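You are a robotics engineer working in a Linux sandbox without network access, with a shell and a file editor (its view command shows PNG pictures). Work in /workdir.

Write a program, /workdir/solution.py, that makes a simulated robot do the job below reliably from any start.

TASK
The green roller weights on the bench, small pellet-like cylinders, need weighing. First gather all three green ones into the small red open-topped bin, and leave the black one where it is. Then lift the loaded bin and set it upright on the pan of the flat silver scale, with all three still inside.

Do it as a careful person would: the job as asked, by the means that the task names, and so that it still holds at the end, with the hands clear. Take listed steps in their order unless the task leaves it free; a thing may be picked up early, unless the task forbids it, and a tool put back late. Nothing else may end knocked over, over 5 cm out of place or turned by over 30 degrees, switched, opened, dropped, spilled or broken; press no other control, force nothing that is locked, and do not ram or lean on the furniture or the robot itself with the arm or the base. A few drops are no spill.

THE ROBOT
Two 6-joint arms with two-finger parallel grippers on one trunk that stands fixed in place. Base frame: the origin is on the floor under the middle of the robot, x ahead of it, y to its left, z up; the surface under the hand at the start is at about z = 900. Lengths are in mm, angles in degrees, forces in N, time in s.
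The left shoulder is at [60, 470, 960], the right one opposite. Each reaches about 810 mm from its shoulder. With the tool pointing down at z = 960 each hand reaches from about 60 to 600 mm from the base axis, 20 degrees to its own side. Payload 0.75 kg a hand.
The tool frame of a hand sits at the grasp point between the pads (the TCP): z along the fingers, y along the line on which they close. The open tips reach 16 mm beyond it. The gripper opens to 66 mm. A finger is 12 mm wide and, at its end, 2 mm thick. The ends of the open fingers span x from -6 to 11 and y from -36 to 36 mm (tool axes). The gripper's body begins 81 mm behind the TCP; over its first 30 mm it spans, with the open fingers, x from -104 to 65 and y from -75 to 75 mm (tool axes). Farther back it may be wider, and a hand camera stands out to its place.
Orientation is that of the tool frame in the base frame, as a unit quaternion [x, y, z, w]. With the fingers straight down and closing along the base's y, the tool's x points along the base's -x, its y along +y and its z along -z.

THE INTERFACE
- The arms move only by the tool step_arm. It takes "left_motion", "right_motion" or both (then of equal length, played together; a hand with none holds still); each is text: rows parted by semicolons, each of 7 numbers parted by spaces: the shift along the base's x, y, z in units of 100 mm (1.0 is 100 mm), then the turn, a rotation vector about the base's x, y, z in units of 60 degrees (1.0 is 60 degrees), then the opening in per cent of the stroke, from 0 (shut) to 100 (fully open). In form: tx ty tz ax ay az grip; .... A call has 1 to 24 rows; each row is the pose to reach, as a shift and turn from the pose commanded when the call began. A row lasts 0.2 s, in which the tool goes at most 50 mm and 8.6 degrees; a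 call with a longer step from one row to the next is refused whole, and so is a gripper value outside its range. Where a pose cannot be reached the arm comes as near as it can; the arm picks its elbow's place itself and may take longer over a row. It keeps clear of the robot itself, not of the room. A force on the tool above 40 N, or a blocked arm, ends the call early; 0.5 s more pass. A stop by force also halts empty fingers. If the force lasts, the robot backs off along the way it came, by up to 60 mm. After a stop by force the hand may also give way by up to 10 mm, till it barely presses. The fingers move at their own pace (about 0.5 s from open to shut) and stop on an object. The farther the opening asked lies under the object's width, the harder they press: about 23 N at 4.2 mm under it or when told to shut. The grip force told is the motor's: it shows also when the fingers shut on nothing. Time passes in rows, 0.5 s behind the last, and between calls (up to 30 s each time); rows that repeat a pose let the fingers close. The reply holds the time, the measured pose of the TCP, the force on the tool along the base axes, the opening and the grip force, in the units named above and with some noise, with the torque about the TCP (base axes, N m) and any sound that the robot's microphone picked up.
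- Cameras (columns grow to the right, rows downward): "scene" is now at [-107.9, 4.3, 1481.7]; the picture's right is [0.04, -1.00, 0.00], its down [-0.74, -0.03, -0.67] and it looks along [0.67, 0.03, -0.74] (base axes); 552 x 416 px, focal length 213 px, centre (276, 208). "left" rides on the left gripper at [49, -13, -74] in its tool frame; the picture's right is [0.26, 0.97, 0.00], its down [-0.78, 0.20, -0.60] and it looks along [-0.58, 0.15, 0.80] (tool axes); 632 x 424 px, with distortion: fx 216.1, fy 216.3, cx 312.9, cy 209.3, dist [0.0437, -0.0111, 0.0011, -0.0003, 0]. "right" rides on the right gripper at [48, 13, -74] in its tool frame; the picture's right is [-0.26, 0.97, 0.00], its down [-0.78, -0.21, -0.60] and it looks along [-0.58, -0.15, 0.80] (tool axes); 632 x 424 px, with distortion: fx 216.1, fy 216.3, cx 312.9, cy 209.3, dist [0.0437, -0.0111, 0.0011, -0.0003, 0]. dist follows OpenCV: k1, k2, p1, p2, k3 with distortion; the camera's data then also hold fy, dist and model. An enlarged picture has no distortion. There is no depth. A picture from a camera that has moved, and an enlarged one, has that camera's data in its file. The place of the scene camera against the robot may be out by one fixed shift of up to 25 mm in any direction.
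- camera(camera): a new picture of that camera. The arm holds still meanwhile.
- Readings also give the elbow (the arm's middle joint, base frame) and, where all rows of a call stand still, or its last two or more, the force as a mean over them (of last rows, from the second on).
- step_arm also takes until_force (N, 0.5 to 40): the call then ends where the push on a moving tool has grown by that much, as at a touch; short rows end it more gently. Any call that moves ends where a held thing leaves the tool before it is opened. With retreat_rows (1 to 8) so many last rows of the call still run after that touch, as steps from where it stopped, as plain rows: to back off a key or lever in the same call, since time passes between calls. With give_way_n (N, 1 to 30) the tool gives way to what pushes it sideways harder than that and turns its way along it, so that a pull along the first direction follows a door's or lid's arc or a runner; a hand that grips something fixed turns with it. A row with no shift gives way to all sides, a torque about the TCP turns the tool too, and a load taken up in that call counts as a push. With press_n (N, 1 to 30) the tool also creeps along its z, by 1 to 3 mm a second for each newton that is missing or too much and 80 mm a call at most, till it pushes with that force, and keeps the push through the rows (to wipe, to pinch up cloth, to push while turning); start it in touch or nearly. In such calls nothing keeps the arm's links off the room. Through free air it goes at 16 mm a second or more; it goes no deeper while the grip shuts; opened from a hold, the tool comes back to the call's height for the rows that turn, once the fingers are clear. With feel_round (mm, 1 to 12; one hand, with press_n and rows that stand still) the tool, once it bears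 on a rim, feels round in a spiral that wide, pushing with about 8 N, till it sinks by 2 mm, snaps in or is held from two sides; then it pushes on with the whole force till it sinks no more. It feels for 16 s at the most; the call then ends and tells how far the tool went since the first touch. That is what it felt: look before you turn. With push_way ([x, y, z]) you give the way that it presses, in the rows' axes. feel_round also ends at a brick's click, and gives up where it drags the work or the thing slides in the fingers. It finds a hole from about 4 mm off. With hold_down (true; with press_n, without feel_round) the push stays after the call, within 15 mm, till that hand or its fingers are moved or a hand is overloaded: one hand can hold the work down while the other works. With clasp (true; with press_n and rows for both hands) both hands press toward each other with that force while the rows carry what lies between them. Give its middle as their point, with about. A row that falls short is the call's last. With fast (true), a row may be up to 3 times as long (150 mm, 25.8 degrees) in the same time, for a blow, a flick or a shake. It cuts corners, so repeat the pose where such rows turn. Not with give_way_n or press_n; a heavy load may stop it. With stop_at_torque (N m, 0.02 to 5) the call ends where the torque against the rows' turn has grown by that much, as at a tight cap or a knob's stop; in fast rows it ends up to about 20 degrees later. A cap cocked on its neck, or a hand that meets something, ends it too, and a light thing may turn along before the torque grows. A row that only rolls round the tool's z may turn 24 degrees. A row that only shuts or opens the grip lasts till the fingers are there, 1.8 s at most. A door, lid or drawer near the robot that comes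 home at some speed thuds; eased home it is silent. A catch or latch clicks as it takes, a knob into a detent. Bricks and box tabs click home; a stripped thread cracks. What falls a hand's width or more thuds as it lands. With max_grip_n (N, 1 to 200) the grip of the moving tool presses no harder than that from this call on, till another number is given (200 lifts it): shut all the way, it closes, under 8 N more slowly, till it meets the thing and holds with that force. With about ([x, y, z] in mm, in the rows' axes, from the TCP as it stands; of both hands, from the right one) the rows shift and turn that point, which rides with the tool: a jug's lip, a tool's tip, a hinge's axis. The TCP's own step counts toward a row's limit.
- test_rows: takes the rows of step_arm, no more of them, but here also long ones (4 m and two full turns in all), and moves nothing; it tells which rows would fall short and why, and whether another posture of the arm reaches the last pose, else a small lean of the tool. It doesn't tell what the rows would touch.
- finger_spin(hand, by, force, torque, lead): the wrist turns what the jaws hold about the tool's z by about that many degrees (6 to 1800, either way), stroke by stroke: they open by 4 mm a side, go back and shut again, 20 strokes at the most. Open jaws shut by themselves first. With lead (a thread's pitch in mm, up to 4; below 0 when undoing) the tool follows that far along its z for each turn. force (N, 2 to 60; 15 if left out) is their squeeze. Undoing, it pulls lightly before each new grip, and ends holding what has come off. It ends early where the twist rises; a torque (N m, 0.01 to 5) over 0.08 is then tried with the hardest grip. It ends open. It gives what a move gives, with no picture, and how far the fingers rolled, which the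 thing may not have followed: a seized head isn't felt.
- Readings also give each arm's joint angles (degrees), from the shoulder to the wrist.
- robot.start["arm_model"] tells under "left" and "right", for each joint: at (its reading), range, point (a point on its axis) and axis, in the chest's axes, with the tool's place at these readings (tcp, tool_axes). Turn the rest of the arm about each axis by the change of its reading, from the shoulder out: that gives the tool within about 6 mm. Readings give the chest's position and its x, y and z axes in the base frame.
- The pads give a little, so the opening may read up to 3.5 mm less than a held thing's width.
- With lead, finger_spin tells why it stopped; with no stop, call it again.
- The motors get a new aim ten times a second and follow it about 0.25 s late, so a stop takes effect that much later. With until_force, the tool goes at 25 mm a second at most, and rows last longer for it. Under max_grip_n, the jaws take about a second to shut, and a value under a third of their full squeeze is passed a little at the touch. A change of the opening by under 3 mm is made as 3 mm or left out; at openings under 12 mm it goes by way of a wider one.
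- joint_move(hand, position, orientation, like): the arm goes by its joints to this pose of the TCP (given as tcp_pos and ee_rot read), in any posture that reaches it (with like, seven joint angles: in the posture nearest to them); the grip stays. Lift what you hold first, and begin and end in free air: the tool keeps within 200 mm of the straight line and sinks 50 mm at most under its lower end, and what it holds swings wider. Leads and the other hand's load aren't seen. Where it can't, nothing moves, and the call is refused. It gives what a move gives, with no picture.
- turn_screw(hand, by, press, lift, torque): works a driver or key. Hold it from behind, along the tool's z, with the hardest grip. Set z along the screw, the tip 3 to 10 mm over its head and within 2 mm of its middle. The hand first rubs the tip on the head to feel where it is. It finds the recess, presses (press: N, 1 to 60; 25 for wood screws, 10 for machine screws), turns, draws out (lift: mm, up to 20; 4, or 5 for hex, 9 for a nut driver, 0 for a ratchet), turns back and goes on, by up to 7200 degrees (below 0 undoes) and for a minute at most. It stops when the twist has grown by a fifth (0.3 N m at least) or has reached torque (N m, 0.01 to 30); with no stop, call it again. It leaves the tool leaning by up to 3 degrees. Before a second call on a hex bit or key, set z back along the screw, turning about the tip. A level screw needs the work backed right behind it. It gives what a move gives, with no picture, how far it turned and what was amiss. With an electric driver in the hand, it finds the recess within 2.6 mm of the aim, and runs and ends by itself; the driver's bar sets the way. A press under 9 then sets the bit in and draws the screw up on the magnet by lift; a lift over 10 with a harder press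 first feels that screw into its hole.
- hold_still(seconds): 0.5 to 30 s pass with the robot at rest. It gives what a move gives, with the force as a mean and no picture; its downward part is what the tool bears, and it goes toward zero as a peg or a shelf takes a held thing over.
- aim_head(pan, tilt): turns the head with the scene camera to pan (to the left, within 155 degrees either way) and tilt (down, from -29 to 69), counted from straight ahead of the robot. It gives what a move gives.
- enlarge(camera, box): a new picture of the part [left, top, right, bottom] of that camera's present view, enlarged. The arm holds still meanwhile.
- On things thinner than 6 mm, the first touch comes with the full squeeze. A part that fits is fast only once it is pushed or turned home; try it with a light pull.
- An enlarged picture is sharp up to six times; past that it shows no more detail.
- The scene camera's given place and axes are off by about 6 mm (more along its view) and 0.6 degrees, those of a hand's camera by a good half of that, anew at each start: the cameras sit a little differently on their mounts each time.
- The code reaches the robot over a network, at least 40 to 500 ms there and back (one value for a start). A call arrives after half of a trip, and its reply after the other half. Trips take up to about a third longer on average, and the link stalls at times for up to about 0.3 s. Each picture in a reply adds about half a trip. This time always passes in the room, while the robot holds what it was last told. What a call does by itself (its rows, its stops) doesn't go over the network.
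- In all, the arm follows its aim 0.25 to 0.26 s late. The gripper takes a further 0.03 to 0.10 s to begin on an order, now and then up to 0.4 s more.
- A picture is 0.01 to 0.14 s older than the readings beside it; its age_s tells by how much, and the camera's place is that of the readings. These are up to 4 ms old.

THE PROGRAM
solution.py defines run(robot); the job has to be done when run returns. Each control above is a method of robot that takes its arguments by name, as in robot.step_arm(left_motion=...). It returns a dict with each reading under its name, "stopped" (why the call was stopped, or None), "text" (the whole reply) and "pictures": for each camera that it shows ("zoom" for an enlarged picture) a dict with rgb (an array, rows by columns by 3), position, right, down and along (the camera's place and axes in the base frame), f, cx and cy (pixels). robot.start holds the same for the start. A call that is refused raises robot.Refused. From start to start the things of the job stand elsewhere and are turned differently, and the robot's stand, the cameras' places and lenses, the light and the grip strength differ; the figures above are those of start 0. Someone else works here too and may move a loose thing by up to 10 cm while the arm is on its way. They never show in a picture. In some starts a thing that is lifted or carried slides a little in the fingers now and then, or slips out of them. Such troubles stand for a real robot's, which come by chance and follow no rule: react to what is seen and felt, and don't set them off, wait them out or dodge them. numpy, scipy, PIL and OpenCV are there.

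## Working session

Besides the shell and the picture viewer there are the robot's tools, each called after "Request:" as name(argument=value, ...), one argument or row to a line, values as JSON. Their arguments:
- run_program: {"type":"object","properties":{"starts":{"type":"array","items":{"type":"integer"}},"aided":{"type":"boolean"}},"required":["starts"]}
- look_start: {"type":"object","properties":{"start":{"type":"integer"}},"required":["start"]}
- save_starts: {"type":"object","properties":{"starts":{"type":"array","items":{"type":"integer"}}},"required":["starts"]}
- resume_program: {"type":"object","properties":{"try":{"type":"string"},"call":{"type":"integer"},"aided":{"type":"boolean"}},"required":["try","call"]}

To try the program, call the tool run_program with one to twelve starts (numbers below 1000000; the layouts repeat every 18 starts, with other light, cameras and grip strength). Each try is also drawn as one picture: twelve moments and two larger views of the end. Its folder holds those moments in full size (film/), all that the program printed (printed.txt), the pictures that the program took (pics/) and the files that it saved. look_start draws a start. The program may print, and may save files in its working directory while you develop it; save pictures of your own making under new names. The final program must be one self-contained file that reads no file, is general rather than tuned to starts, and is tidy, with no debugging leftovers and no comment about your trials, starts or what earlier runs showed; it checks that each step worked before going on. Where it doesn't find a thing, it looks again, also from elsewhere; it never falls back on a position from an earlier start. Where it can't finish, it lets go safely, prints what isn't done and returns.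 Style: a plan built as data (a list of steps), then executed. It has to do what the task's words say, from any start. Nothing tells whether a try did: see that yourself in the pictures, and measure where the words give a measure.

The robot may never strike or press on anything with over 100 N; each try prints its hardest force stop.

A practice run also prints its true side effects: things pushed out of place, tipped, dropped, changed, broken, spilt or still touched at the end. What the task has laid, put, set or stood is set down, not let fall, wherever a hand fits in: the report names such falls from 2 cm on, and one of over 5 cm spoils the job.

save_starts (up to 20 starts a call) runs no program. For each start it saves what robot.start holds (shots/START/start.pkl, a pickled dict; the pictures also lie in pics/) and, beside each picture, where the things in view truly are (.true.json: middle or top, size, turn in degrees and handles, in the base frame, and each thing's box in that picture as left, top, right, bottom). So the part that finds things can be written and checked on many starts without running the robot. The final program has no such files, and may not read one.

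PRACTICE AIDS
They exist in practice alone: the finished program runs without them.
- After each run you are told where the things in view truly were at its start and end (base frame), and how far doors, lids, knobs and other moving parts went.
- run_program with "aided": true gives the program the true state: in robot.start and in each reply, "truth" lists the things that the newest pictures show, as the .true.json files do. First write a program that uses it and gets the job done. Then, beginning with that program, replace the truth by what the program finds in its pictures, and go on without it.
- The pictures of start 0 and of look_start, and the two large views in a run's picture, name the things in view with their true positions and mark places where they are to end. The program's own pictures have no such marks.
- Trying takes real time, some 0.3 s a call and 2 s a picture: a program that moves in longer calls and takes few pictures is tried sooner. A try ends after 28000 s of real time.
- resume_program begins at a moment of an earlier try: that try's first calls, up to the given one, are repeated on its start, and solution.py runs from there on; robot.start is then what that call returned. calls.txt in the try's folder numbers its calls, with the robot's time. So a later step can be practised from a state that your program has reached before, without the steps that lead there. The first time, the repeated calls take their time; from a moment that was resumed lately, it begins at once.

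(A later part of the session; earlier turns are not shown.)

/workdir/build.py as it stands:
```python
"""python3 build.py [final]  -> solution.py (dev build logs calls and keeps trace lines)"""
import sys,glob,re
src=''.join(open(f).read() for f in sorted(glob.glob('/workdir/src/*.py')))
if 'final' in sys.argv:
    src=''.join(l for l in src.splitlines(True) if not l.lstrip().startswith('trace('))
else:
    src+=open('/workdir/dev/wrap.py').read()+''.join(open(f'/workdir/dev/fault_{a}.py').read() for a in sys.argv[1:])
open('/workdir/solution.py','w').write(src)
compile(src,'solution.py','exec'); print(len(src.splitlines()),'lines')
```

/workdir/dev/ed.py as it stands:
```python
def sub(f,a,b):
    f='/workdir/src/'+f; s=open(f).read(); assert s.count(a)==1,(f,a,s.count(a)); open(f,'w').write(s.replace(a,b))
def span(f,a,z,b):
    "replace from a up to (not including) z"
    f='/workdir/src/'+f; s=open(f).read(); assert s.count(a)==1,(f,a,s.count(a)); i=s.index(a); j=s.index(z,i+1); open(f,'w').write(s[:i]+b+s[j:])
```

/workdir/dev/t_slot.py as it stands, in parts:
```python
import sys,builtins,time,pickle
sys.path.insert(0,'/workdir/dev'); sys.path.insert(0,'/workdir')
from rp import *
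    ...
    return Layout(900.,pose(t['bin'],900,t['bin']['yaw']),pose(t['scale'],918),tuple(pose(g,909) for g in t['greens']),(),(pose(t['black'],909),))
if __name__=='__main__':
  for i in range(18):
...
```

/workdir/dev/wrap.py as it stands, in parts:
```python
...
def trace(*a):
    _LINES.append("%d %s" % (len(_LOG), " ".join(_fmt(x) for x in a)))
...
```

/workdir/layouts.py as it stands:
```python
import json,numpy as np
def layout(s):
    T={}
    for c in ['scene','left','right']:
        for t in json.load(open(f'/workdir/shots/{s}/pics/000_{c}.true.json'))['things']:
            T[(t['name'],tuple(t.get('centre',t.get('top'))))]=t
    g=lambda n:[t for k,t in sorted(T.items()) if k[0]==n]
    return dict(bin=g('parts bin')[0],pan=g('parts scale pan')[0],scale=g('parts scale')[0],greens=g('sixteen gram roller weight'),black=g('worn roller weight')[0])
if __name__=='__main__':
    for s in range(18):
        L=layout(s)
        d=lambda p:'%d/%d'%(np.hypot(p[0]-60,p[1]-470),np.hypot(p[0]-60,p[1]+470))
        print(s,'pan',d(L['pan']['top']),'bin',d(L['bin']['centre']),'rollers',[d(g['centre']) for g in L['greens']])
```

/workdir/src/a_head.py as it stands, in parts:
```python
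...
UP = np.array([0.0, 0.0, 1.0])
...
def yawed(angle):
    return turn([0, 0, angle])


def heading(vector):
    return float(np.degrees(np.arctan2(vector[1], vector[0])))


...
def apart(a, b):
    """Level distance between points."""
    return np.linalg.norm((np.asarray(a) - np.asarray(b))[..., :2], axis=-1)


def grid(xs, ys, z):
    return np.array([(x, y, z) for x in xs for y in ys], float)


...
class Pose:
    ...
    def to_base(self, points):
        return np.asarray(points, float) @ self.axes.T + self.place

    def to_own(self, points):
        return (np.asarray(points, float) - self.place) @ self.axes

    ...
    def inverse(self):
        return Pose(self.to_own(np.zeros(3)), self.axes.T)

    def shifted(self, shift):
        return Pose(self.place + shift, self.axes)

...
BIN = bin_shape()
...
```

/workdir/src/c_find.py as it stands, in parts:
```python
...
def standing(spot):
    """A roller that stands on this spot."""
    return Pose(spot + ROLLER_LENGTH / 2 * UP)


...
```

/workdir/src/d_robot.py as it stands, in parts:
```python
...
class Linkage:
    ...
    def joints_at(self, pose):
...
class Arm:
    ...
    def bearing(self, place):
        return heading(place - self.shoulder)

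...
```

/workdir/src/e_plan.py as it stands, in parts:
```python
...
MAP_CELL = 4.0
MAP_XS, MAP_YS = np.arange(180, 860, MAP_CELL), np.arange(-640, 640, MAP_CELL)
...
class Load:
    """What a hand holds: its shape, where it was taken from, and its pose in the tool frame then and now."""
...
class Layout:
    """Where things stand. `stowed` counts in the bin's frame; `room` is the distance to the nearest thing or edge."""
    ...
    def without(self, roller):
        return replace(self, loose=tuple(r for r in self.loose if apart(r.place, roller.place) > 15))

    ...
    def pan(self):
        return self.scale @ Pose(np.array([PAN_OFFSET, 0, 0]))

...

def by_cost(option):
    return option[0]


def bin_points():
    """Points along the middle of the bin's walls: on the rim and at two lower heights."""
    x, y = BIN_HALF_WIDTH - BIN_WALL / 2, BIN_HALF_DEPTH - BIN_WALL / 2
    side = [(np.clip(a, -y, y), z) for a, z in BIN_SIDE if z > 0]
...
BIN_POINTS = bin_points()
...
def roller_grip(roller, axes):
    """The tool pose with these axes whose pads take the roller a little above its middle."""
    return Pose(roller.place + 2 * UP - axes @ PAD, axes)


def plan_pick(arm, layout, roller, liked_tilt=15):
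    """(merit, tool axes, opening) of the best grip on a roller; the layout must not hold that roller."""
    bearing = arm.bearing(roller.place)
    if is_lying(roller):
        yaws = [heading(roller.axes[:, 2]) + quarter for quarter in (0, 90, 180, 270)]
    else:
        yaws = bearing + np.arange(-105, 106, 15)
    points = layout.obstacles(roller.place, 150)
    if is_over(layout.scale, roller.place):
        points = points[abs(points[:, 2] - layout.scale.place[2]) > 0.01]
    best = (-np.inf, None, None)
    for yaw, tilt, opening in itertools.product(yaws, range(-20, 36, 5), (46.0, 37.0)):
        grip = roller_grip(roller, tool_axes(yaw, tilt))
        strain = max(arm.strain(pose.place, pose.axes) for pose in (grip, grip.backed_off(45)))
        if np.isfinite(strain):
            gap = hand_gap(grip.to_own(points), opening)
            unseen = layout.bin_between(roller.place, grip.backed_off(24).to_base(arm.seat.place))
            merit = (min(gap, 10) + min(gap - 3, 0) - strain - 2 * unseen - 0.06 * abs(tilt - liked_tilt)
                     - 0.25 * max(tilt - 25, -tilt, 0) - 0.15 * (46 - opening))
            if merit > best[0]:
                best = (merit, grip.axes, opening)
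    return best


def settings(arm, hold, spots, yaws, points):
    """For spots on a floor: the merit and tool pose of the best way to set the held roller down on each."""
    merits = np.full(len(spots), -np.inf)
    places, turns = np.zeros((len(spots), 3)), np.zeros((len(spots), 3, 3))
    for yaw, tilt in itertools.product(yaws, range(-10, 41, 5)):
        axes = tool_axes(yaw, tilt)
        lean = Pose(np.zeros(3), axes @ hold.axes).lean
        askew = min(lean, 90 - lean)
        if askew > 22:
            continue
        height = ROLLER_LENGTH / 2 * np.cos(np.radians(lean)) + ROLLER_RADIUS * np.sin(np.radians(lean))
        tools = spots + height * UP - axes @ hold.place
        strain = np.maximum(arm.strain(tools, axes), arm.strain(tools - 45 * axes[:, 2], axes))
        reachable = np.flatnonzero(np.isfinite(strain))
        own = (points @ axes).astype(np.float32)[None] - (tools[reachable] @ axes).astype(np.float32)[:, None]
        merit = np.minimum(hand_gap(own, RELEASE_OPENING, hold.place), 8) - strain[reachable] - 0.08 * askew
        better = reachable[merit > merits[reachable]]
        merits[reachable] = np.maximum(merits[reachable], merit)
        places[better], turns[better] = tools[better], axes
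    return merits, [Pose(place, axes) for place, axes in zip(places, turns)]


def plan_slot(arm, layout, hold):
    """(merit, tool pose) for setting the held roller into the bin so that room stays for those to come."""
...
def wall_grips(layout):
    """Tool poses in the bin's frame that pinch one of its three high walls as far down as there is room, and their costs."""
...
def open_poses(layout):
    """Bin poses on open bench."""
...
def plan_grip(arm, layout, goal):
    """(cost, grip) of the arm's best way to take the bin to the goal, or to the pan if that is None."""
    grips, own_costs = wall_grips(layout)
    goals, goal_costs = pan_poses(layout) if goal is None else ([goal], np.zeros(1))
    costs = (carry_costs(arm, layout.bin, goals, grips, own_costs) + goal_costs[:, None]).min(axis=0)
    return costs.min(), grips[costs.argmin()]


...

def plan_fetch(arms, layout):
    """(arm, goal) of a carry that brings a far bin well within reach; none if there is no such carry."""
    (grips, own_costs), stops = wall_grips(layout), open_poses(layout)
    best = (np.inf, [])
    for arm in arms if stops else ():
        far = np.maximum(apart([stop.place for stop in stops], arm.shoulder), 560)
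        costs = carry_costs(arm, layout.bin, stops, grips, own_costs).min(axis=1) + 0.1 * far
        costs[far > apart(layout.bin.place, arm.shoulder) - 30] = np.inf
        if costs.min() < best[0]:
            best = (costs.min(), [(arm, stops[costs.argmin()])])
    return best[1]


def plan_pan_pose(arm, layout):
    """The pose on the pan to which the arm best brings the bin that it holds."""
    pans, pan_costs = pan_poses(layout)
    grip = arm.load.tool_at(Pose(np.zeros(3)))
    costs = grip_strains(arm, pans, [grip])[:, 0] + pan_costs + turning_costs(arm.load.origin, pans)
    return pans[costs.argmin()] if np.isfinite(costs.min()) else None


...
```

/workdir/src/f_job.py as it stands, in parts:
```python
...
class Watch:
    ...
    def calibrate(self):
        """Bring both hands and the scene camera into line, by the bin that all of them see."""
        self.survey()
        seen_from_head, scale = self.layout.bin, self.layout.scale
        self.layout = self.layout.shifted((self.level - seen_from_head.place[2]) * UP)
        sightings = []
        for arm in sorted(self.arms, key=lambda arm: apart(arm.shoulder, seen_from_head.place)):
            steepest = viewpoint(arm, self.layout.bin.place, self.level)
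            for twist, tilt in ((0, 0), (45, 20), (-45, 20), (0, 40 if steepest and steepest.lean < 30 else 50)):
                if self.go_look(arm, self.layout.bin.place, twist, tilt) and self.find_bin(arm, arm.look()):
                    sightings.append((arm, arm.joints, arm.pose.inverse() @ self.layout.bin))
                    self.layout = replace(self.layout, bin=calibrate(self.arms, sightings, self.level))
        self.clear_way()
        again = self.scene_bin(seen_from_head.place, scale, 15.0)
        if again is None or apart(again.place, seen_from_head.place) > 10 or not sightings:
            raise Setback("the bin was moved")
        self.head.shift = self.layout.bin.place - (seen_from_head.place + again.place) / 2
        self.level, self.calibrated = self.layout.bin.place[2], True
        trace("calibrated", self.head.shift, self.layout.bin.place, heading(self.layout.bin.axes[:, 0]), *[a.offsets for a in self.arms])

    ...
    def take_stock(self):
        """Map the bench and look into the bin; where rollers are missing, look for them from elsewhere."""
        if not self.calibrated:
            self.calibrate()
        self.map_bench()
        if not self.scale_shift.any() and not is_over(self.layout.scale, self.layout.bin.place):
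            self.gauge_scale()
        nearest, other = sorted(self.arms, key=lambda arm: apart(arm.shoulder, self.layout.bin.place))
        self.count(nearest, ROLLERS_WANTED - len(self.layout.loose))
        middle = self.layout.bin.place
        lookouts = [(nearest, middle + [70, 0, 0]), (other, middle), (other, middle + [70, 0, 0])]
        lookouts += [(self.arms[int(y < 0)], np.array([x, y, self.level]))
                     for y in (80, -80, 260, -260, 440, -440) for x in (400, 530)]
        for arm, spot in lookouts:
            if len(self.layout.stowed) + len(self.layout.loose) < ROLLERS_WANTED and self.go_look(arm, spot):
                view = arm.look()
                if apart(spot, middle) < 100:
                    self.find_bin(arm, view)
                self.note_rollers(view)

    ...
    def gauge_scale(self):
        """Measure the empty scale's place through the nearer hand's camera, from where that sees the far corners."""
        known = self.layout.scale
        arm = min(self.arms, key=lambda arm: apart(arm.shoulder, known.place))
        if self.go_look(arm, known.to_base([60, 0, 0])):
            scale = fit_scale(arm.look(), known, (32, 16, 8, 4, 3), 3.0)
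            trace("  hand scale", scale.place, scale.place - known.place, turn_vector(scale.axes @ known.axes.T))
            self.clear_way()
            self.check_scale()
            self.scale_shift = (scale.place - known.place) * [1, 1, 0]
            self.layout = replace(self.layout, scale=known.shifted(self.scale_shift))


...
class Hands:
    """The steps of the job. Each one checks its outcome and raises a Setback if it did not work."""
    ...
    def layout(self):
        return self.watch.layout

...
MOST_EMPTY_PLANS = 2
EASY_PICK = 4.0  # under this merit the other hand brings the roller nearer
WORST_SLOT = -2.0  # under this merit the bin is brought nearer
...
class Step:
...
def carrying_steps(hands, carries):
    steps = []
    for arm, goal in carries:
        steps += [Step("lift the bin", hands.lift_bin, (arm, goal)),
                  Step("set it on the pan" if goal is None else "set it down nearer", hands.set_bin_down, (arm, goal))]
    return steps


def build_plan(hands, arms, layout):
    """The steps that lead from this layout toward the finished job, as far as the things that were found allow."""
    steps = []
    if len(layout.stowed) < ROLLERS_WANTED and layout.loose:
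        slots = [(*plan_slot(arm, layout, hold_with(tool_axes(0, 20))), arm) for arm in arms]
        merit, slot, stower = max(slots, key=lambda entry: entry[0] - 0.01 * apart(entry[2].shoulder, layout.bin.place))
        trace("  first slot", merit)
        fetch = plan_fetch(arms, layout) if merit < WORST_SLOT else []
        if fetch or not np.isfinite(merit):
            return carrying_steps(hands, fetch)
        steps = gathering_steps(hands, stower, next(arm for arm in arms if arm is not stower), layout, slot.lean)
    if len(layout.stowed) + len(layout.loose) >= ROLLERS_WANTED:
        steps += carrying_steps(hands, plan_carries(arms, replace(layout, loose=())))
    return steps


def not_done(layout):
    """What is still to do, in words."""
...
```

```bash
cd /workdir && cat > dev/t_rand.py <<'E'
import sys; sys.path.insert(0,'/workdir/dev')
from t_slot import *
import traceback
def rand(i):
    rng=np.random.default_rng(i)
    s=np.array([rng.choice([410,410,460,510]),rng.choice([110,160,210,260,310,360]),0.])
    b=Pose(s+[rng.uniform(15,145),rng.uniform(-300,-150),900],yawed(rng.uniform(-180,180)))
    while np.any(np.all(abs(b.to_base(BIN_POINTS)-s)[:,:2]<[115,90],axis=1)): b=b.shifted(np.array([0,-3,0]))
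    black=Pose(s+[-70,-150,909]); rs=[]
    while len(rs)<3:
        r=Pose(s+[rng.uniform(-110,170),rng.uniform(-435,-160),909])
        if np.max(abs(b.to_own(r.place)[:2])-[50,52.5])>32 and all(apart(r.place,o.place)>42 for o in rs+[black]): rs.append(r)
    return Layout(900.,b,Pose(s+[0,0,918]),tuple(rs),(),(black,))
def elb(arm,pose): return -arm.linkage.joints_at(pose)[2]
def one(i):
  try:
    L=rand(i); cells=grid(MAP_XS,MAP_YS,900.); x0=L.scale.place[0]; head='%3d s%s b%s %4.0f '%(i,L.scale.place[:2].astype(int),L.bin.place[:2].astype(int),heading(L.bin.axes[:,0]))
    free=(cells[:,0]>x0-130)&(cells[:,0]<x0+200)&(apart(cells,L.others[0].place)>12)&~np.all(abs(L.scale.to_own(cells)[:,:2])<[110,85],axis=1)
    L=replace(L,room=MAP_CELL*ndimage.distance_transform_edt(free.reshape(len(MAP_XS),-1)))
    H=Hands(None); out=[]; hold=None; worst=99
    for rnd in range(3):
      if not not_done(L): break
      for s in build_plan(H,arms,L):
        arm=s.arguments[0]
        if s.action==H.pick:
            r=s.arguments[1]; L=L.without(r); m,axes,op=plan_pick(arm,L,r,s.arguments[2])
            if axes is None: return head+'|'.join(out)+' FAIL pick %s'%r.place
            t=roller_grip(r,axes); hold=t.inverse()@r; out.append('P%s%.0f'%(arm.side[0],m)); worst=min(worst,m)
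        elif s.action==H.stow:
            m,t=plan_slot(arm,L,hold)
            if not np.isfinite(m): return head+'|'.join(out)+' FAIL slot'
            r=t@hold; L=replace(L,stowed=L.stowed+(L.bin.inverse()@standing(np.r_[r.place[:2],903]),)); out.append('S%.0f'%m); worst=min(worst,m)
        elif s.action==H.leave: out.append('L')
        elif s.action==H.lift_bin:
            c,gr=plan_grip(arm,L,s.arguments[1]); out.append('G%s%.0f'%(arm.side[0],c))
            if not np.isfinite(c): return head+'|'.join(out)+' FAIL grip'
            arm.load=Load(BIN,L.bin,gr.inverse(),gr.inverse())
        else:
            goal=s.arguments[1] or plan_pan_pose(arm,L); out.append('D' if s.arguments[1] is None else 'd'); arm.load=None; L=replace(L,bin=goal)
      out.append('//')
    return head+'|'.join(out)+(' FAIL %s'%not_done(L) if not_done(L) else '')+(' LOW' if worst<-0.5 else '')
  except Exception: return '%d FAIL '%i+traceback.format_exc()[-400:]
if __name__=='__main__':
  from multiprocessing import Pool
  with Pool(2) as p: P('\n'.join(p.map(one,eval(sys.argv[1]),1)))
E
time OMP_NUM_THREADS=1 python3 dev/t_rand.py 'range(120)' > rand.txt; grep -c . rand.txt; grep "FAIL\|LOW\|//|" rand.txt
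```

```text
120
  1 s[410 260] b[548 -18]  162 Pr9|S-1|Pr9|S-1|Pr9|S-2|Gr4|d|Gl1|D|// LOW
  2 s[510 160] b[563 -17] -147 Pr9|S1|Pr9|S1|Pr9|S-1|Gl5|D|// LOW
  6 s[410 260] b[469  15]  -45  FAIL pick [576.48459725  -0.99202503 909.        ]
  7 s[510 260] b[641  76]  -99 Pl9|S0|Pl9|S1 FAIL pick [623.17944005 -46.31788797 909.        ]
 10 s[510 360] b[551 184] -126 Pl10|S6|Pr8|L|Pl10|S3 FAIL pick [631.09321379  18.00921093 909.        ]
 15 s[510 310] b[631  61] -164 Gl6|d|//|Pl10|S5|Pl9|S1|Pr9|L|Pl8|S2|Gl2|D|//
 18 s[510 210] b[618 -47] -150 Gr7|d|//|Pr10|S7|Pr10|S7|Pr3|S1|Gr1|d|Gl5|D|//
 19 s[460 210] b[595 -48] -158 Pr9|S1|Pr9|S-1|Pr9|S0|Gr5|d|Gl2|D|// LOW
 22 s[510 210] b[550 -76]   55 Pr10|S3|Pl9|L|Pr10|S1 FAIL pick [638.43905956   5.16436389 909.        ]
 26 s[510 210] b[555 -79]   77 Pr9|S1|Pr9|S1 FAIL pick [669.47704789 -82.05916784 909.        ]
 31 s[460 360] b[483 160]  -10 Pl10|S7|Pr9|L|Pl10|S6 FAIL pick [624.02750438   8.09356752 909.        ]
 45 s[510 260] b[593  74]  112 Pl7|S0 FAIL pick [622.91172525 -11.44237381 909.        ]
 46 s[460 360] b[485 100]   44 Pl10|S5|Pl-16|S1 FAIL pick [611.52795432 -51.63963359 909.        ]
 50 s[510 310] b[633  92]  170 Pl9|S0|Pl9|S-1|Pr9|L|Pl9|S-2|//|//|// FAIL ['the bin does not stand on the pan'] LOW
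 52 s[510 260] b[599  37] -178 Pr10|L|Pl9|S-1 FAIL pick [650.88316643 -44.70860613 909.        ]
 54 s[410 160] b[ 492 -128]   28 Pr10|S7|Pr10|S7|Pr-16|S1|Gr2|d|Gl3|D|// LOW
 55 s[510 310] b[638  42]  -97 Gl6|d|//|Pl9|S5|Pl9|S1|Pl9|S1|Gl5|D|//
 59 s[510 260] b[632 -22]  -44 Pr9|S1|Pr7|S-3|Pr7|S-4|Gr7|d|Gl2|D|// LOW
 60 s[410 160] b[ 428 -131]  177 Pr10|S7|Pr9|S6 FAIL pick [571.09168779  -2.32762445 909.        ]
 64 s[460 360] b[543  69]  -65 Pl9|S4|Pl-28|S1|Pr6|L|Pl10|S1|Gl4|D|// LOW
 66 s[510 360] b[615  70]   45 Pl9|S-0|Pl9|S-2|Pl9|S-2|Gl6|D|// LOW
 70 s[460 210] b[569 -41]  167 Gr4|d|//|Pr10|S6|Pr10|S7|Pr10|S1|Gl6|D|//
 71 s[510 160] b[593 -25]   49 Pr9|S-0|Pr8|S-3|Pr9|S-3|Gr6|d|Gl4|D|// LOW
 72 s[510 360] b[525  94] -139 Pl10|S5 FAIL pick [600.36332461  10.37511928 909.        ]
 73 s[510 210] b[564 -49]  175 Pr9|S-1|Pr9|S-1|Pr8|S-2|Gr4|d|Gl3|D|// LOW
 75 s[460 160] b[494 -40]   66 Pr10|S7|Pr4|S1 FAIL pick [609.52146345 -14.49705311 909.        ]
 78 s[460 210] b[593 -12]  121 Gr7|d|//|Pr10|S6|Pr10|S7|Pr9|S1|Gr1|d|Gl5|D|//
 80 s[510 310] b[527  15]   34 Pr3|S1|Pr7|S1|Pl-6|L|Pr9|S1|Gl3|D|// LOW
 82 s[460 360] b[586  92]  173 Pl10|S3|Pl10|S1 FAIL pick [616.60810218 -35.17859258 909.        ]
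 86 s[510 260] b[547  52]  -46 Pl5|S3 FAIL pick [ 668.6518861 -138.8029538  909.       ]
 87 s[460 260] b[576 -14]   -7 Pr9|S1|Pr9|S0|Pr9|S-2|Gl10|D|// LOW
 88 s[460 160] b[566 -36]   68 Pr9|S1|Pr9|S1|Pr9|S-1|Gl10|D|// LOW
 89 s[510 260] b[625  69] -173 Pl9|S-2|Pr10|L|Pl9|S-1 FAIL pick [ 649.90795686 -105.92159548  909.        ]
 91 s[460 160] b[593 -17]  -75 Pr9|S1|Pr9|S1|Pr9|S-1|Gr6|d|Gl2|D|// LOW
 93 s[510 360] b[595 128]  -23 Pl2|S3|Pr6|L|Pl10|S1 FAIL pick [672.16934604  46.12939658 909.        ]
 96 s[510 310] b[620  92]   -4 Pl9|S-0 FAIL pick [654.53433548 -61.04163632 909.        ]
 99 s[510 260] b[598  36]  170 Pl8|S-1|Pl5|S-3 FAIL pick [ 660.52389935 -107.3815195   909.        ]
100 s[510 360] b[602 103] -165 Pl6|S2 FAIL pick [592.68324533 -22.75234482 909.        ]
106 s[460 360] b[480  78]  -13 Pl9|S6 FAIL pick [620.04384249 -36.83018872 909.        ]
109 s[460 260] b[584  72]  -61 Pl9|S1|Pr10|L|Pl9|S1 FAIL pick [625.48049298 -31.89330973 909.        ]
real	4m27.239s
user	8m24.522s
sys	0m18.345s
```

```bash
cd /workdir && python3 - <<'E'
import sys; sys.path.insert(0,'dev')
from t_rand import *
d=lambda p:min(apart(p,a.shoulder) for a in arms)
real=[lay(i) for i in range(18)]
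P('real rollers',sorted(round(d(r.place)) for L in real for r in L.loose)[-14:]); P('real bins',sorted(round(d(L.bin.place)) for L in real)); P('real pans',sorted(round(d(L.pan.place)) for L in real))
lines=open('rand.txt').read().splitlines()
R=[rand(i) for i in range(120)]
P('rand bins',np.percentile([d(L.bin.place) for L in R],[10,25,50,75,90]).round(),'rollers',np.percentile([d(r.place) for L in R for r in L.loose],[50,75,90,95]).round(),'real',np.percentile([d(r.place) for L in real for r in L.loose],[50,75,90,95]).round())
ok=[i for i,L in enumerate(R) if max(d(r.place) for r in L.loose+(L.bin,))<675]
P(len(ok)); [P(lines[i],[round(d(r.place)) for r in (R[i].bin,)+R[i].loose]) for i in ok if 'FAIL' in lines[i] or 'LOW' in lines[i] or '//|' in lines[i]]
E
```

```text
real rollers [576, 584, 586, 586, 592, 614, 615, 619, 632, 636, 636, 639, 645, 653]
real bins [459, 506, 526, 553, 555, 559, 566, 570, 577, 578, 579, 590, 593, 616, 619, 627, 646, 661]
real pans [384, 401, 401, 401, 401, 424, 424, 432, 448, 451, 451, 451, 468, 521, 521, 521, 536, 591]
rand bins [541. 573. 628. 662. 689.] rollers [547. 609. 672. 696.] real [529. 576. 629. 637.]
79
  1 s[410 260] b[548 -18]  162 Pr9|S-1|Pr9|S-1|Pr9|S-2|Gr4|d|Gl1|D|// LOW [665, 526, 497, 542]
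 54 s[410 160] b[ 492 -128]   28 Pr10|S7|Pr10|S7|Pr-16|S1|Gr2|d|Gl3|D|// LOW [551, 415, 485, 673]
 70 s[460 210] b[569 -41]  167 Gr4|d|//|Pr10|S6|Pr10|S7|Pr10|S1|Gl6|D|// [665, 426, 596, 449]
 73 s[510 210] b[564 -49]  175 Pr9|S-1|Pr9|S-1|Pr8|S-2|Gr4|d|Gl3|D|// LOW [657, 475, 649, 454]
 80 s[510 310] b[527  15]   34 Pr3|S1|Pr7|S1|Pl-6|L|Pr9|S1|Gl3|D|// LOW [652, 648, 644, 672]
 88 s[460 160] b[566 -36]   68 Pr9|S1|Pr9|S1|Pr9|S-1|Gl10|D|// LOW [666, 528, 440, 407]
```

```bash
cd /workdir && python3 - <<'E'
import sys; sys.path.insert(0,'dev')
from ed import *
sub('e_plan.py',"itertools.product(yaws, range(-20, 36, 5), (46.0, 37.0))","itertools.product(yaws, range(-20, 46, 5), (46.0, 37.0))")
sub('e_plan.py','''def settings(arm, hold, spots, yaws, points):''','''def is_blocked(arms, layout, roller):
    """Whether the bin keeps both hands from a roller."""
    around = layout.without(roller)
    cleared = replace(around, bin=around.bin.shifted(-1000 * UP))
    merit, free_merit = (max(plan_pick(arm, case, roller)[0] for arm in arms) for case in (around, cleared))
    return merit < min(0, free_merit - 4)


def settings(arm, hold, spots, yaws, points):''')
span('e_plan.py','def plan_fetch(arms, layout):','    best = (np.inf, [])','''def plan_fetch(arms, layout, least_gain):
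    """(arm, goal) of a carry that brings the bin well within reach, clear of the way in to far rollers; or none."""
    ways = [(roller, nearest_first(arms, roller.place)[0]) for roller in layout.loose]
    lanes = tuple(roller.shifted(-90 * yawed(arm.bearing(roller.place))[:, 0])
                  for roller, arm in ways if apart(roller.place, arm.shoulder) > 600)
    (grips, own_costs), stops = wall_grips(layout), open_poses(replace(layout, loose=layout.loose + lanes))
''')
sub('e_plan.py',"costs[far > apart(layout.bin.place, arm.shoulder) - 30] = np.inf","costs[far > apart(layout.bin.place, arm.shoulder) - least_gain] = np.inf")
sub('e_plan.py','''def by_cost(option):
    return option[0]
''','''def by_cost(option):
    return option[0]


def nearest_first(arms, spot):
    return sorted(arms, key=lambda arm: apart(arm.shoulder, spot))
''')
sub('f_job.py',"for arm in sorted(self.arms, key=lambda arm: apart(arm.shoulder, seen_from_head.place)):","for arm in nearest_first(self.arms, seen_from_head.place):")
sub('f_job.py',"nearest, other = sorted(self.arms, key=lambda arm: apart(arm.shoulder, self.layout.bin.place))","nearest, other = nearest_first(self.arms, self.layout.bin.place)")
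sub('f_job.py',"arm = min(self.arms, key=lambda arm: apart(arm.shoulder, known.place))","arm = nearest_first(self.arms, known.place)[0]")
sub('f_job.py',"        fetch = plan_fetch(arms, layout) if merit < WORST_SLOT else []\n",
"""        blocked = any(is_blocked(arms, layout, roller) for roller in layout.loose)
        fetch = plan_fetch(arms, layout, -np.inf if blocked else 30.0) if blocked or merit < WORST_SLOT else []
""")
sub('f_job.py','"set it down nearer"','"set it down on open bench"')
E
time OMP_NUM_THREADS=1 python3 dev/t_rand.py '[1,6,7,10,15,22,26,31,45,46,50,52,54,59,60,64,71,72,75,80,82,86,89,93,96,99,100,106,109]' | cut -c1-170;  OMP_NUM_THREADS=1 python3 dev/t_plan.py > plan_new3.txt; diff plan_new2.txt plan_new3.txt
```

```text
  1 s[410 260] b[548 -18]  162 Pr9|S-1|Pr9|S-1|Pr9|S-2|Gr4|d|Gl1|D|// LOW
  6 s[410 260] b[469  15]  -45 Gl1|d|//|Pr4|L|Pl10|S7|Pr10|L|Pl10|S6|Pr10|L|Pl10|S3|Gl2|D|//
  7 s[510 260] b[641  76]  -99 Pl9|S0|Pl9|S1|Pr3|L|Pl9|S-1|Gl5|D|// LOW
 10 s[510 360] b[551 184] -126 Pl10|S6|Pr8|L|Pl10|S3 FAIL pick [631.09321379  18.00921093 909.        ]
 15 s[510 310] b[631  61] -164 Gl6|d|//|Pl10|S5|Pl9|S1|Pr9|L|Pl8|S2|Gl2|D|//
 22 s[510 210] b[550 -76]   55 Pr10|S3|Pl9|L|Pr10|S1 FAIL pick [638.43905956   5.16436389 909.        ]
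 26 s[510 210] b[555 -79]   77 Gr2|d|//|Pr10|S7|Pr9|S7|Pr0|S1|Gr1|d|Gl3|D|//
 31 s[460 360] b[483 160]  -10 Pl10|S7|Pr9|L|Pl10|S6 FAIL pick [624.02750438   8.09356752 909.        ]
 45 s[510 260] b[593  74]  112 Pl7|S0 FAIL pick [622.91172525 -11.44237381 909.        ]
 46 s[460 360] b[485 100]   44 Gl1|d|//|Pl9|S7|Pl5|S3|Pr4|L|Pl10|S8|Gl1|D|//
 50 s[510 310] b[633  92]  170 Pl9|S0|Pl9|S-1|Pl6|S-2|//|//|// FAIL ['the bin does not stand on the pan'] LOW
 52 s[510 260] b[599  37] -178 Pr10|L|Pl9|S-1 FAIL pick [650.88316643 -44.70860613 909.        ]
 54 s[410 160] b[ 492 -128]   28 Pr10|S7|Pr10|S7|Pl2|L|Pr10|S4|Gr1|d|Gl3|D|//
 59 s[510 260] b[632 -22]  -44 Pr9|S1|Pr7|S-3|Pr7|S-4|Gr7|d|Gl2|D|// LOW
 60 s[410 160] b[ 428 -131]  177 Pr10|S7|Pr9|S6|Pr4|S1|Gl6|D|//
 64 s[460 360] b[543  69]  -65 Gl4|d|//|Pl9|S7|Pl5|S5|Pr6|L|Pl10|S6|Gl1|D|//
 71 s[510 160] b[593 -25]   49 Pr9|S-0|Pr8|S-3|Pr9|S-3|Gr6|d|Gl4|D|// LOW
 72 s[510 360] b[525  94] -139 Gl1|d|//|Pl10|S5|Pl2|S1|Pr8|L|Pl10|S2|Gl2|D|//
 75 s[460 160] b[494 -40]   66 Gr1|d|//|Pr10|S7|Pr5|S5|Pr2|S1|Gr1|d|Gl2|D|//
 80 s[510 310] b[527  15]   34 Gl3|d|//|Pl7|S7|Pr7|L|Pl8|S5|Pr6|L|Pl8|S4|Gl2|D|//
 82 s[460 360] b[586  92]  173 Pl10|S3|Pl10|S1|Pr3|L|Pl10|S1|Gl6|D|//
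 86 s[510 260] b[547  52]  -46 Pl5|S3|Pr10|L|Pl10|S2|Pr4|L|Pl10|S1|Gl3|D|//
 89 s[510 260] b[625  69] -173 Pl9|S-2|Pr10|L|Pl9|S-1|Pr4|L|Pl9|S-2|Gl8|D|// LOW
 93 s[510 360] b[595 128]  -23 Pl2|S3|Pr6|L|Pl10|S1 FAIL pick [672.16934604  46.12939658 909.        ]
 96 s[510 310] b[620  92]   -4 Pl9|S-0|Pr10|L|Pl9|S-1|Pr0|L|Pl9|S-2|Gl5|D|// LOW
 99 s[510 260] b[598  36]  170 Pl8|S-1|Pl6|S-3|Pr3|L|Pl9|S-3|//|//|// FAIL ['the bin does not stand on the pan'] LOW
100 s[510 360] b[602 103] -165 Pl6|S2|Pr4|L|Pl9|S1 FAIL pick [674.81411458   3.30351375 909.        ]
106 s[460 360] b[480  78]  -13 Pl9|S6|Pr9|L|Pl10|S4|Pr2|L|Pl10|S1|Gl1|D|//
109 s[460 260] b[584  72]  -61 Pl9|S1|Pr10|L|Pl9|S1|Pr2|L|Pl9|S1|Gl9|D|//
2c2
<  1 Pr10.0 t15 e91|L e68|Pl10.0 t25 e65|S 6.5 t25 z 0 e50|Pr10.0 t15 e62|L e68|Pl10.0 t25 e65|S 4.8 t25 z 0 e42|Pr 7.3 t30 e41|L e85|Pl10.0 t25 e65|S 1.3 t10 z 3 e40|Gl 3.5 t30 d38 e38|D e84
---
>  1 Pl 4.4 t40 e37|S 6.4 t25 z 3 e51|Pr10.0 t15 e62|L e68|Pl10.0 t25 e65|S 4.8 t25 z 0 e42|Pr 7.3 t30 e41|L e85|Pl10.0 t25 e65|S 1.3 t10 z 3 e40|Gl 3.5 t30 d38 e38|D e84
5c5
<  4 Pl10.0 t20 e71|S 7.1 t20 z 0 e60|Pl10.0 t20 e85|S 6.1 t10 z 2 e50|Pr10.0 t15 e78|L e59|Pl10.0 t20 e64|S 4.5 t 0 z 3 e57|Gl 1.5 t 0 d38 e52|D e93
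---
>  4 Pl10.0 t20 e71|S 7.1 t20 z 0 e60|Pl10.0 t20 e85|S 6.1 t10 z 2 e50|Pl 4.4 t40 e39|S 1.3 t20 z 3 e68|Gl 1.1 t 0 d38 e57|D e87
15c15
< 14 Pl10.0 t10 e66|S 7.2 t10 z 0 e46|Pr10.0 t15 e62|L e47|Pl 9.7 t15 e53|S 3.4 t10 z 1 e46|Pr 9.4 t25 e51|L e62|Pl 9.7 t15 e53|S 3.2 t 5 z 2 e49|Gl 1.9 t10 d33 e46|D e72
---
> 14 Pl10.0 t10 e66|S 7.2 t10 z 0 e46|Pr 9.4 t25 e51|L e62|Pl 9.7 t15 e53|S 3.4 t10 z 1 e46|Pr10.0 t15 e62|L e47|Pl 9.7 t15 e53|S 3.2 t 5 z 2 e49|Gl 1.9 t10 d33 e46|D e72
real	1m46.898s
user	3m14.468s
sys	0m9.944s
```

```bash
cd /workdir && python3 - <<'E'
import sys; sys.path.insert(0,'dev')
from ed import *
sub('f_job.py',"EASY_PICK = 4.0","EASY_PICK = 5.0")
E
cat > dev/fault_arrange.py <<'E'


# ---- practice-only: the robot first rearranges the things into an awkward layout
_F = {"stage": 0}
_build = build_plan
def _near(layout, x, y): return min(layout.loose, key=lambda r: apart(r.place, [x, y, 0]))
def build_plan(hands, arms, layout):
    left, right = arms; z = layout.level; s = layout.scale.place; stage = _F["stage"]; _F["stage"] += 1
    key = tuple(int(round((v - 10) / 50) * 50 + 10) for v in s[:2])
    def far(x, y, to): return [Step("ARR pick", hands.pick, (right, _near(layout, x, y), 35)), Step("ARR leave", hands.leave, (right, np.r_[to, z]))]
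    def bin_to(arm, x, y, yaw): return carrying_steps(hands, [(arm, Pose(np.array([x, y, z]), yawed(yaw)))])
    plans = {(460, 160): lambda: [far(552, -152, [590, -55]), bin_to(right, 520, -130, -101)],   # layout 6: bin in front of a far roller
             (410, 260): lambda: [far(501, -87, [598, -20])],                                     # layout 0: very far roller
             (410, 210): lambda: [bin_to(right, 575, -40, 160)]}[key]()                           # layout 13: far bin
    if stage < len(plans):
        trace("ARRANGE", stage); return plans[stage]
    trace("ARRANGED"); return _build(hands, arms, layout)
E
sed -i 's/(410, 210): lambda: \[bin_to(right, 575, -40, 160)\]/(410, 210): lambda: [bin_to(right, 575, -15, -150)]/' dev/fault_arrange.py; python3 build.py arrange
```

```text
1753 lines
```

Request:
run_program(
  starts=[114,108,121],
)

```text
start 114: the program ran to its end; ended at 359 s after 207 calls; force stops 0; side effects: none; picture: runs/013_start114/film.png
truly, at the start (base frame, mm): sixteen gram roller weight middle [436.0, -181.0, 909.0], turned 39.0 degrees; parts bin middle [481.0, -20.0, 926.0], turned -101.0 degrees; sixteen gram roller weight middle [380.0, -54.0, 909.0], turned 49.0 degrees; sixteen gram roller weight middle [552.0, -152.0, 909.0], turned 75.0 degrees; parts scale pan top [478.0, 160.0, 918.0], turned -90.0 degrees; parts scale tare button middle [374.0, 105.0, 919.0], slid to -0.0 (shut 0.0, open 2.0); worn roller weight middle [390.0, 10.0, 909.0], turned 90.0 degrees; parts scale middle [460.0, 160.0, 909.0], turned -90.0 degrees; test plug lead middle [656.0, 17.0, 910.0]; test plug middle [680.0, 110.0, 942.0], turned 90.0 degrees
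truly, at the end (base frame, mm): sixteen gram roller weight middle [572.0, -388.0, 912.0], turned 2.0 degrees; parts bin middle [546.0, -388.0, 926.0], turned -91.0 degrees; sixteen gram roller weight middle [531.0, -364.0, 912.0], turned 87.0 degrees; sixteen gram roller weight middle [533.0, -409.0, 912.0], turned -30.0 degrees; parts scale pan top [478.0, 160.0, 918.0], turned -90.0 degrees; injector test key middle [750.0, -350.0, 949.0], slid to -0.0 (shut 0.0, open 4.0); cloth middle [434.0, -554.0, 905.0], its own corners [[475.0, -603.0, 901.0], [478.0, -597.0, 902.0], [481.0, -593.0, 903.0], [474.0, -597.0, 906.0]], 29% lying open; injector fuel head middle [785.0, -250.0, 1172.0], turned to 85.0 degrees (shut 0.0, open 85.0); flat lead battery middle [470.0, 500.0, 959.0], turned -90.0 degrees; soldering iron lead middle [561.0, -678.0, 906.0]; injector tester cord middle [919.0, -437.0, 955.0]; parts scale middle [460.0, 160.0, 909.0], turned -90.0 degrees; soldering switch middle [753.0, -705.0, 929.0], turned to -12.0 degrees (shut -12.0, open 12.0); soldering station middle [725.0, -715.0, 945.0], turned -90.0 degrees; injector tester plug middle [947.0, -450.0, 1100.0], turned -90.0 degrees; soldering station cord middle [922.0, -580.0, 956.0]
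truly, parts that move: parts scale tare button slides from 0 (shut) to 2 (open) mm: -0 at the start, -0 to -0 on the way, -0 at the end; load key slides from 0 (shut) to 4 (open) mm: -0 at the start, -0 to -0 on the way, -0 at the end; injector fuel head turns from 0 (shut) to 85 (open) degrees: 85 at the start, 85 to 85 on the way, 85 at the end; injector test key slides from 0 (shut) to 4 (open) mm: -0 at the start, -0 to -0 on the way, -0 at the end; charger mode dial turns from 0 (shut) to 120 (open) degrees: 0 at the start, 0 to 0 on the way, 0 at the end; soldering switch turns from -12 (shut) to 12 (open) degrees: -12 at the start, -12 to -12 on the way, -12 at the end; oil seals drawer slides from 0 (shut) to 115 (open) mm: 0 at the start, 0 to 0 on the way, 0 at the end
207                   ~~~^^^^^^^^^^^^^^^^^^^^^^^
  File "solution.py", line 1746, in far
    def far(x, y, to): return [Step("ARR pick", hands.pick, (right, _near(layout, x, y), 35)), Step("ARR leave", hands.leave, (right, np.r_[to, z]))]
                                                                    ~~~~~^^^^^^^^^^^^^^
  File "solution.py", line 1742, in _near
    def _near(layout, x, y): return min(layout.loose, key=lambda r: apart(r.place, [x, y, 0]))
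                                    ~~~^^^^^^^^^^^^^^^^^^^^^^^^^^^^^^^^^^^^^^^^^^^^^^^^^^^^^^^
ValueError: min() iterable argument is empty

start 108: the program ran to its end; ended at 763 s after 356 calls; force stops 0; side effects: none; picture: runs/013_start108/film.png
truly, at the start (base frame, mm): sixteen gram roller weight middle [452.0, -115.0, 909.0], turned 143.0 degrees; parts bin middle [468.0, 72.0, 926.0], turned -91.0 degrees; sixteen gram roller weight middle [365.0, -4.0, 909.0], turned -86.0 degrees; sixteen gram roller weight middle [501.0, -87.0, 909.0], turned 48.0 degrees; parts scale pan top [428.0, 260.0, 918.0], turned -90.0 degrees; parts scale tare button middle [324.0, 205.0, 919.0], slid to -0.0 (shut 0.0, open 2.0); worn roller weight middle [340.0, 110.0, 909.0], turned 90.0 degrees; parts scale middle [410.0, 260.0, 909.0], turned -90.0 degrees; test plug middle [630.0, 210.0, 942.0], turned 90.0 degrees; test plug lead middle [606.0, 117.0, 910.0]; load key middle [701.0, 200.0, 934.0], slid to -0.0 (shut 0.0, open 4.0)
truly, at the end (base frame, mm): sixteen gram roller weight middle [417.0, 38.0, 912.0], turned 173.0 degrees; parts bin middle [403.0, 52.0, 926.0], turned -136.0 degrees; sixteen gram roller weight middle [377.0, 42.0, 912.0], turned -164.0 degrees; sixteen gram roller weight middle [596.0, -22.0, 909.0], turned 38.0 degrees; parts scale pan top [428.0, 260.0, 918.0], turned -90.0 degrees; cloth middle [384.0, -454.0, 905.0], its own corners [[425.0, -503.0, 901.0], [428.0, -497.0, 902.0], [431.0, -493.0, 903.0], [424.0, -497.0, 906.0]], 29% lying open; parts scale middle [410.0, 260.0, 909.0], turned -90.0 degrees; flat lead battery middle [420.0, 600.0, 959.0], turned -90.0 degrees; worn roller weight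 middle [340.0, 110.0, 909.0], turned 90.0 degrees; soldering iron lead middle [511.0, -578.0, 906.0]; charging plug lead middle [604.0, 438.0, 910.0]; test plug middle [630.0, 210.0, 942.0], turned 90.0 degrees; charging plug middle [630.0, 530.0, 942.0], turned 90.0 degrees
truly, parts that move: parts scale tare button slides from 0 (shut) to 2 (open) mm: -0 at the start, -0 to -0 on the way, -0 at the end; load key slides from 0 (shut) to 4 (open) mm: -0 at the start, -0 to -0 on the way, -0 at the end; injector fuel head turns from 0 (shut) to 85 (open) degrees: 85 at the start, 85 to 85 on the way, 85 at the end; injector test key slides from 0 (shut) to 4 (open) mm: -0 at the start, -0 to -0 on the way, -0 at the end; charger mode dial turns from 0 (shut) to 120 (open) degrees: 0 at the start, 0 to 0 on the way, 0 at the end; springs drawer slides from 0 (shut) to 115 (open) mm: -0 at the start, -0 to -0 on the way, -0 at the end; oil seals drawer slides from 0 (shut) to 115 (open) mm: 0 at the start, 0 to 0 on the way, 0 at the end
150 pick up a far roller: the roller is not where it was
170 pick up a far roller: the roller is not where it was
189 pick up a far roller: the roller is not where it was
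208 pick up a far roller: the roller is not where it was
228 pick up a far roller: the roller is not where it was
273 pick up a far roller: the roller is not where it was
292 pick up a far roller: the roller is not where it was
311 pick up a far roller: the roller is not where it was
331 pick up a far roller: the roller is not where it was
351 pick up a far roller: the roller is not where it was
356 Not done: only 2 of 3 green rollers are seen in the bin; the bin does not stand on the pan

start 121: the program ran to its end; ended at 408 s after 210 calls; force stops 0; side effects: none; picture: runs/013_start121/film.png
truly, at the start (base frame, mm): sixteen gram roller weight middle [579.0, -103.0, 909.0], turned 75.0 degrees; parts bin middle [476.0, -86.0, 926.0], turned -114.0 degrees; sixteen gram roller weight middle [339.0, -79.0, 909.0], turned -155.0 degrees; sixteen gram roller weight middle [309.0, 6.0, 909.0], turned -148.0 degrees; parts scale pan top [428.0, 210.0, 918.0], turned -90.0 degrees; parts scale tare button middle [324.0, 155.0, 919.0], slid to -0.0 (shut 0.0, open 2.0); worn roller weight middle [340.0, 60.0, 909.0], turned 90.0 degrees; parts scale middle [410.0, 210.0, 909.0], turned -90.0 degrees; test plug lead middle [606.0, 67.0, 910.0]; cloth middle [384.0, -504.0, 905.0], its own corners [[425.0, -553.0, 901.0], [428.0, -547.0, 902.0], [431.0, -543.0, 903.0], [424.0, -547.0, 906.0]], 29% lying open; test plug middle [630.0, 160.0, 942.0], turned 90.0 degrees; injector fuel head middle [735.0, -200.0, 1172.0], turned to 85.0 degrees (shut 0.0, open 85.0); injector test key middle [700.0, -300.0, 949.0], slid to -0.0 (shut 0.0, open 4.0)
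truly, at the end (base frame, mm): sixteen gram roller weight middle [390.0, 191.0, 930.0], turned 153.0 degrees; parts bin middle [423.0, 211.0, 944.0], turned -90.0 degrees; sixteen gram roller weight middle [413.0, 209.0, 930.0], turned -153.0 degrees; sixteen gram roller weight middle [394.0, 226.0, 933.0], turned -81.0 degrees; parts scale pan top [428.0, 210.0, 918.0], turned -90.0 degrees; cloth middle [384.0, -504.0, 905.0], its own corners [[425.0, -553.0, 901.0], [428.0, -547.0, 902.0], [431.0, -543.0, 903.0], [424.0, -547.0, 906.0]], 29% lying open; flat lead battery middle [420.0, 550.0, 959.0], turned -90.0 degrees; parts scale middle [410.0, 210.0, 909.0], turned -90.0 degrees; parts scale tare button middle [324.0, 155.0, 919.0], slid to -0.0 (shut 0.0, open 2.0); charging plug lead middle [604.0, 388.0, 910.0]; worn roller weight middle [340.0, 60.0, 909.0], turned 90.0 degrees; charging plug middle [630.0, 480.0, 942.0], turned 90.0 degrees; soldering iron lead middle [511.0, -628.0, 906.0]; charger mode dial middle [690.0, 430.0, 969.0], turned to 0.0 degrees (shut 0.0, open 120.0); test plug middle [630.0, 160.0, 942.0], turned 90.0 degrees
truly, parts that move: parts scale tare button slides from 0 (shut) to 2 (open) mm: -0 at the start, -0 to -0 on the way, -0 at the end; injector fuel head turns from 0 (shut) to 85 (open) degrees: 85 at the start, 85 to 85 on the way, 85 at the end; injector test key slides from 0 (shut) to 4 (open) mm: -0 at the start, -0 to -0 on the way, -0 at the end; charger mode dial turns from 0 (shut) to 120 (open) degrees: 0 at the start, 0 to 0 on the way, 0 at the end; load key slides from 0 (shut) to 4 (open) mm: -0 at the start, -0 to -0 on the way, -0 at the end
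210 Done: the bin stands on the pan with the three green rollers.
```

```bash
cd /workdir && awk '$1>=140 && $1<=172' runs/013_start108/trace.txt | cut -c1-200; grep -n "ARRANGE\|lift the bin\|set it down\|first slot\|  grip \|pick merit" runs/013_start114/trace.txt runs/013_start121/trace.txt | cut -d: -f3 | tr '\n' ';'; python3 dev/rp.py m1.png 2 1.0 013_start108:150,170
```

```text
140     move l [453.8 92.0 1033.4] [-1.3 -2.4 0.52] [-0.13 0.11 -0.09] [2.3 0.00] -43.25 
141   hand bin left [452.7 89.9 1033.7] [471.6 75.8 897.2] [0.96 0.00 -2.7] [-0.27 -0.32 0.70] 0.96
141   hand greens ([460.4 48.2 909.2] 0.65 False True) ([491.7 73.7 909.2] 0.61 False True)
141 pick up a far roller
142     move l [279.8 376.0 1137.7] [2.5 0.52 2.0] [-0.22 -0.11 -0.03] [1.0 0.00] -83.79 
142   pick merit 2.62
143     move r [533.7 -75.8 1002.7] [-0.77 -4.3 -2.3] [-0.19 0.34 0.06] [0.00 0.60] -66.62 
144   hand roller right [606.1 -18.2 905.4] [3.9 0.72 -1.3] [-1.6 0.66 134.6] False
145     move r [572.7 -46.0 955.9] [-0.64 1.2 -0.14] [-0.03 -0.14 0.07] [0.00 0.60] -53.34 
146   hand roller right [604.7 -19.4 906.7] [-1.4 -1.2 1.2] [5.7 -1.4 63.7] False
147     move r [588.1 -33.2 935.2] [0.22 1.9 -0.71] [0.08 -0.10 0.14] [0.00 0.60] -46.31 
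148   hand roller right [604.2 -19.6 907.4] [-0.47 -0.21 0.67] [5.6 -1.3 33.1] False
149     move r [600.7 -22.5 918.9] [-0.32 -1.6 0.35] [-0.22 -0.26 -0.24] [0.00 0.60] -40.76 
150 PRINT pick up a far roller: the roller is not where it was
150 set down what is held
152     move r [600.4 -24.0 969.2] [-0.83 1.6 1.4] [-0.16 0.23 0.28] [2.9 0.60] -33.36 
153     move r [574.9 -42.7 1002.7] [0.25 -1.3 1.7] [0.06 -0.30 -0.61] [2.8 0.00] -45.68 
153 take stock
155     move r [279.8 -376.0 1137.7] [2.1 2.8 0.77] [0.53 -0.36 -0.10] [1.0 0.00] -84.77 
157   scale [415.9 263.9 915.7] [0.09 0.97]
158   scene bin [471.7 74.4 897.7] [-90.8 2.4 0.99]
158   greens ([461.5 48.3 909.7] 0.52 False) ([492.9 73.5 909.7] 0.53 False) ([461.5 48.3 909.7] 0.55 False) ([492.9 73.5 909.7] 0.58 False) ([602.2 -18.9 906.7] 0.74 False) ([602.2 -17.6 906.7] 0.74 
159     move l [454.8 90.6 1031.2] [-2.9 4.3 -2.9] [0.70 0.55 0.60] [0.00 0.60] -44.84 
160   hand bin left [452.4 95.0 1028.2] [471.7 75.8 897.3] [0.07 1.4 -0.48] [-0.02 -1.2 0.46] 0.97
160   hand greens ([459.9 47.6 909.3] 0.65 False True) ([491.8 74.4 909.3] 0.61 False True)
160 ARRANGED
160   first slot 4.12
160 pick up a far roller
161     move l [279.8 376.0 1137.7] [1.6 -5.2 3.4] [-0.75 -0.86 -0.73] [1.0 0.00] -83.71 
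161   pick merit 0.35
162     move r [550.9 -90.4 1002.7] [-3.3 -1.1 -4.2] [-0.76 0.67 0.22] [0.00 0.60] -62.01 
163   hand roller right [606.8 -16.6 904.3] [4.6 0.97 -2.4] [-2.7 -5.4 133.4] False
164     move r [581.7 -52.1 954.7] [0.42 -3.0 -0.93] [-0.19 -0.09 -0.32] [0.00 0.60] -49.86 
165   hand roller right [604.3 -18.2 906.4] [-2.5 -1.7 2.1] [3.4 3.4 63.3] False
166     move r [591.8 -35.9 934.9] [-0.11 -2.1 -0.01] [0.05 -0.22 -0.35] [0.00 0.60] -44.07 
167     move r [591.8 -35.9 934.9] [-0.81 0.52 -0.13] [0.23 0.17 0.12] [0.00 0.60] -43.13 
168   hand roller right [603.4 -19.2 907.5] [-0.85 -0.94 1.1] [5.2 -1.1 33.3] False
169     move r [600.8 -22.9 919.0] [1.1 1.1 0.39] [-0.19 -0.25 0.05] [0.00 0.60] -35.66 
170 PRINT pick up a far roller: the roller is not where it was
170 set down what is held
172     move r [601.9 -21.6 969.4] [-1.9 1.6 0.52] [0.01 0.29 0.28] [3.0 0.00] -35.92 
37 ARRANGE 0;37   pick merit 9.40;63 ARRANGE 1;63 lift the bin;63   grip 3.01 [48.5 4.0 14.0] 30.00;72 set it down on open bench;92 ARRANGED;92   first slot 6.52;92 lift the bin;92   grip 1.25 [48.5 4.0 14.0] 10.00;102 set it down on open bench;126 ARRANGED;126   first slot 7.04;126   pick merit 10.00;151   pick merit 10.00;175   pick merit 5.30;43 ARRANGE 0;43 lift the bin;43   grip 5.76 [0.00 51.0 27.0] 40.00;53 set it down on open bench;73 ARRANGED;73   first slot 3.11;74   pick merit 9.10;98   pick merit 8.82;126   pick merit 9.15;148   pick merit 9.10;175 lift the bin;175   grip 8.31 [-48.5 -10.0 19.0] 45.00;
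```

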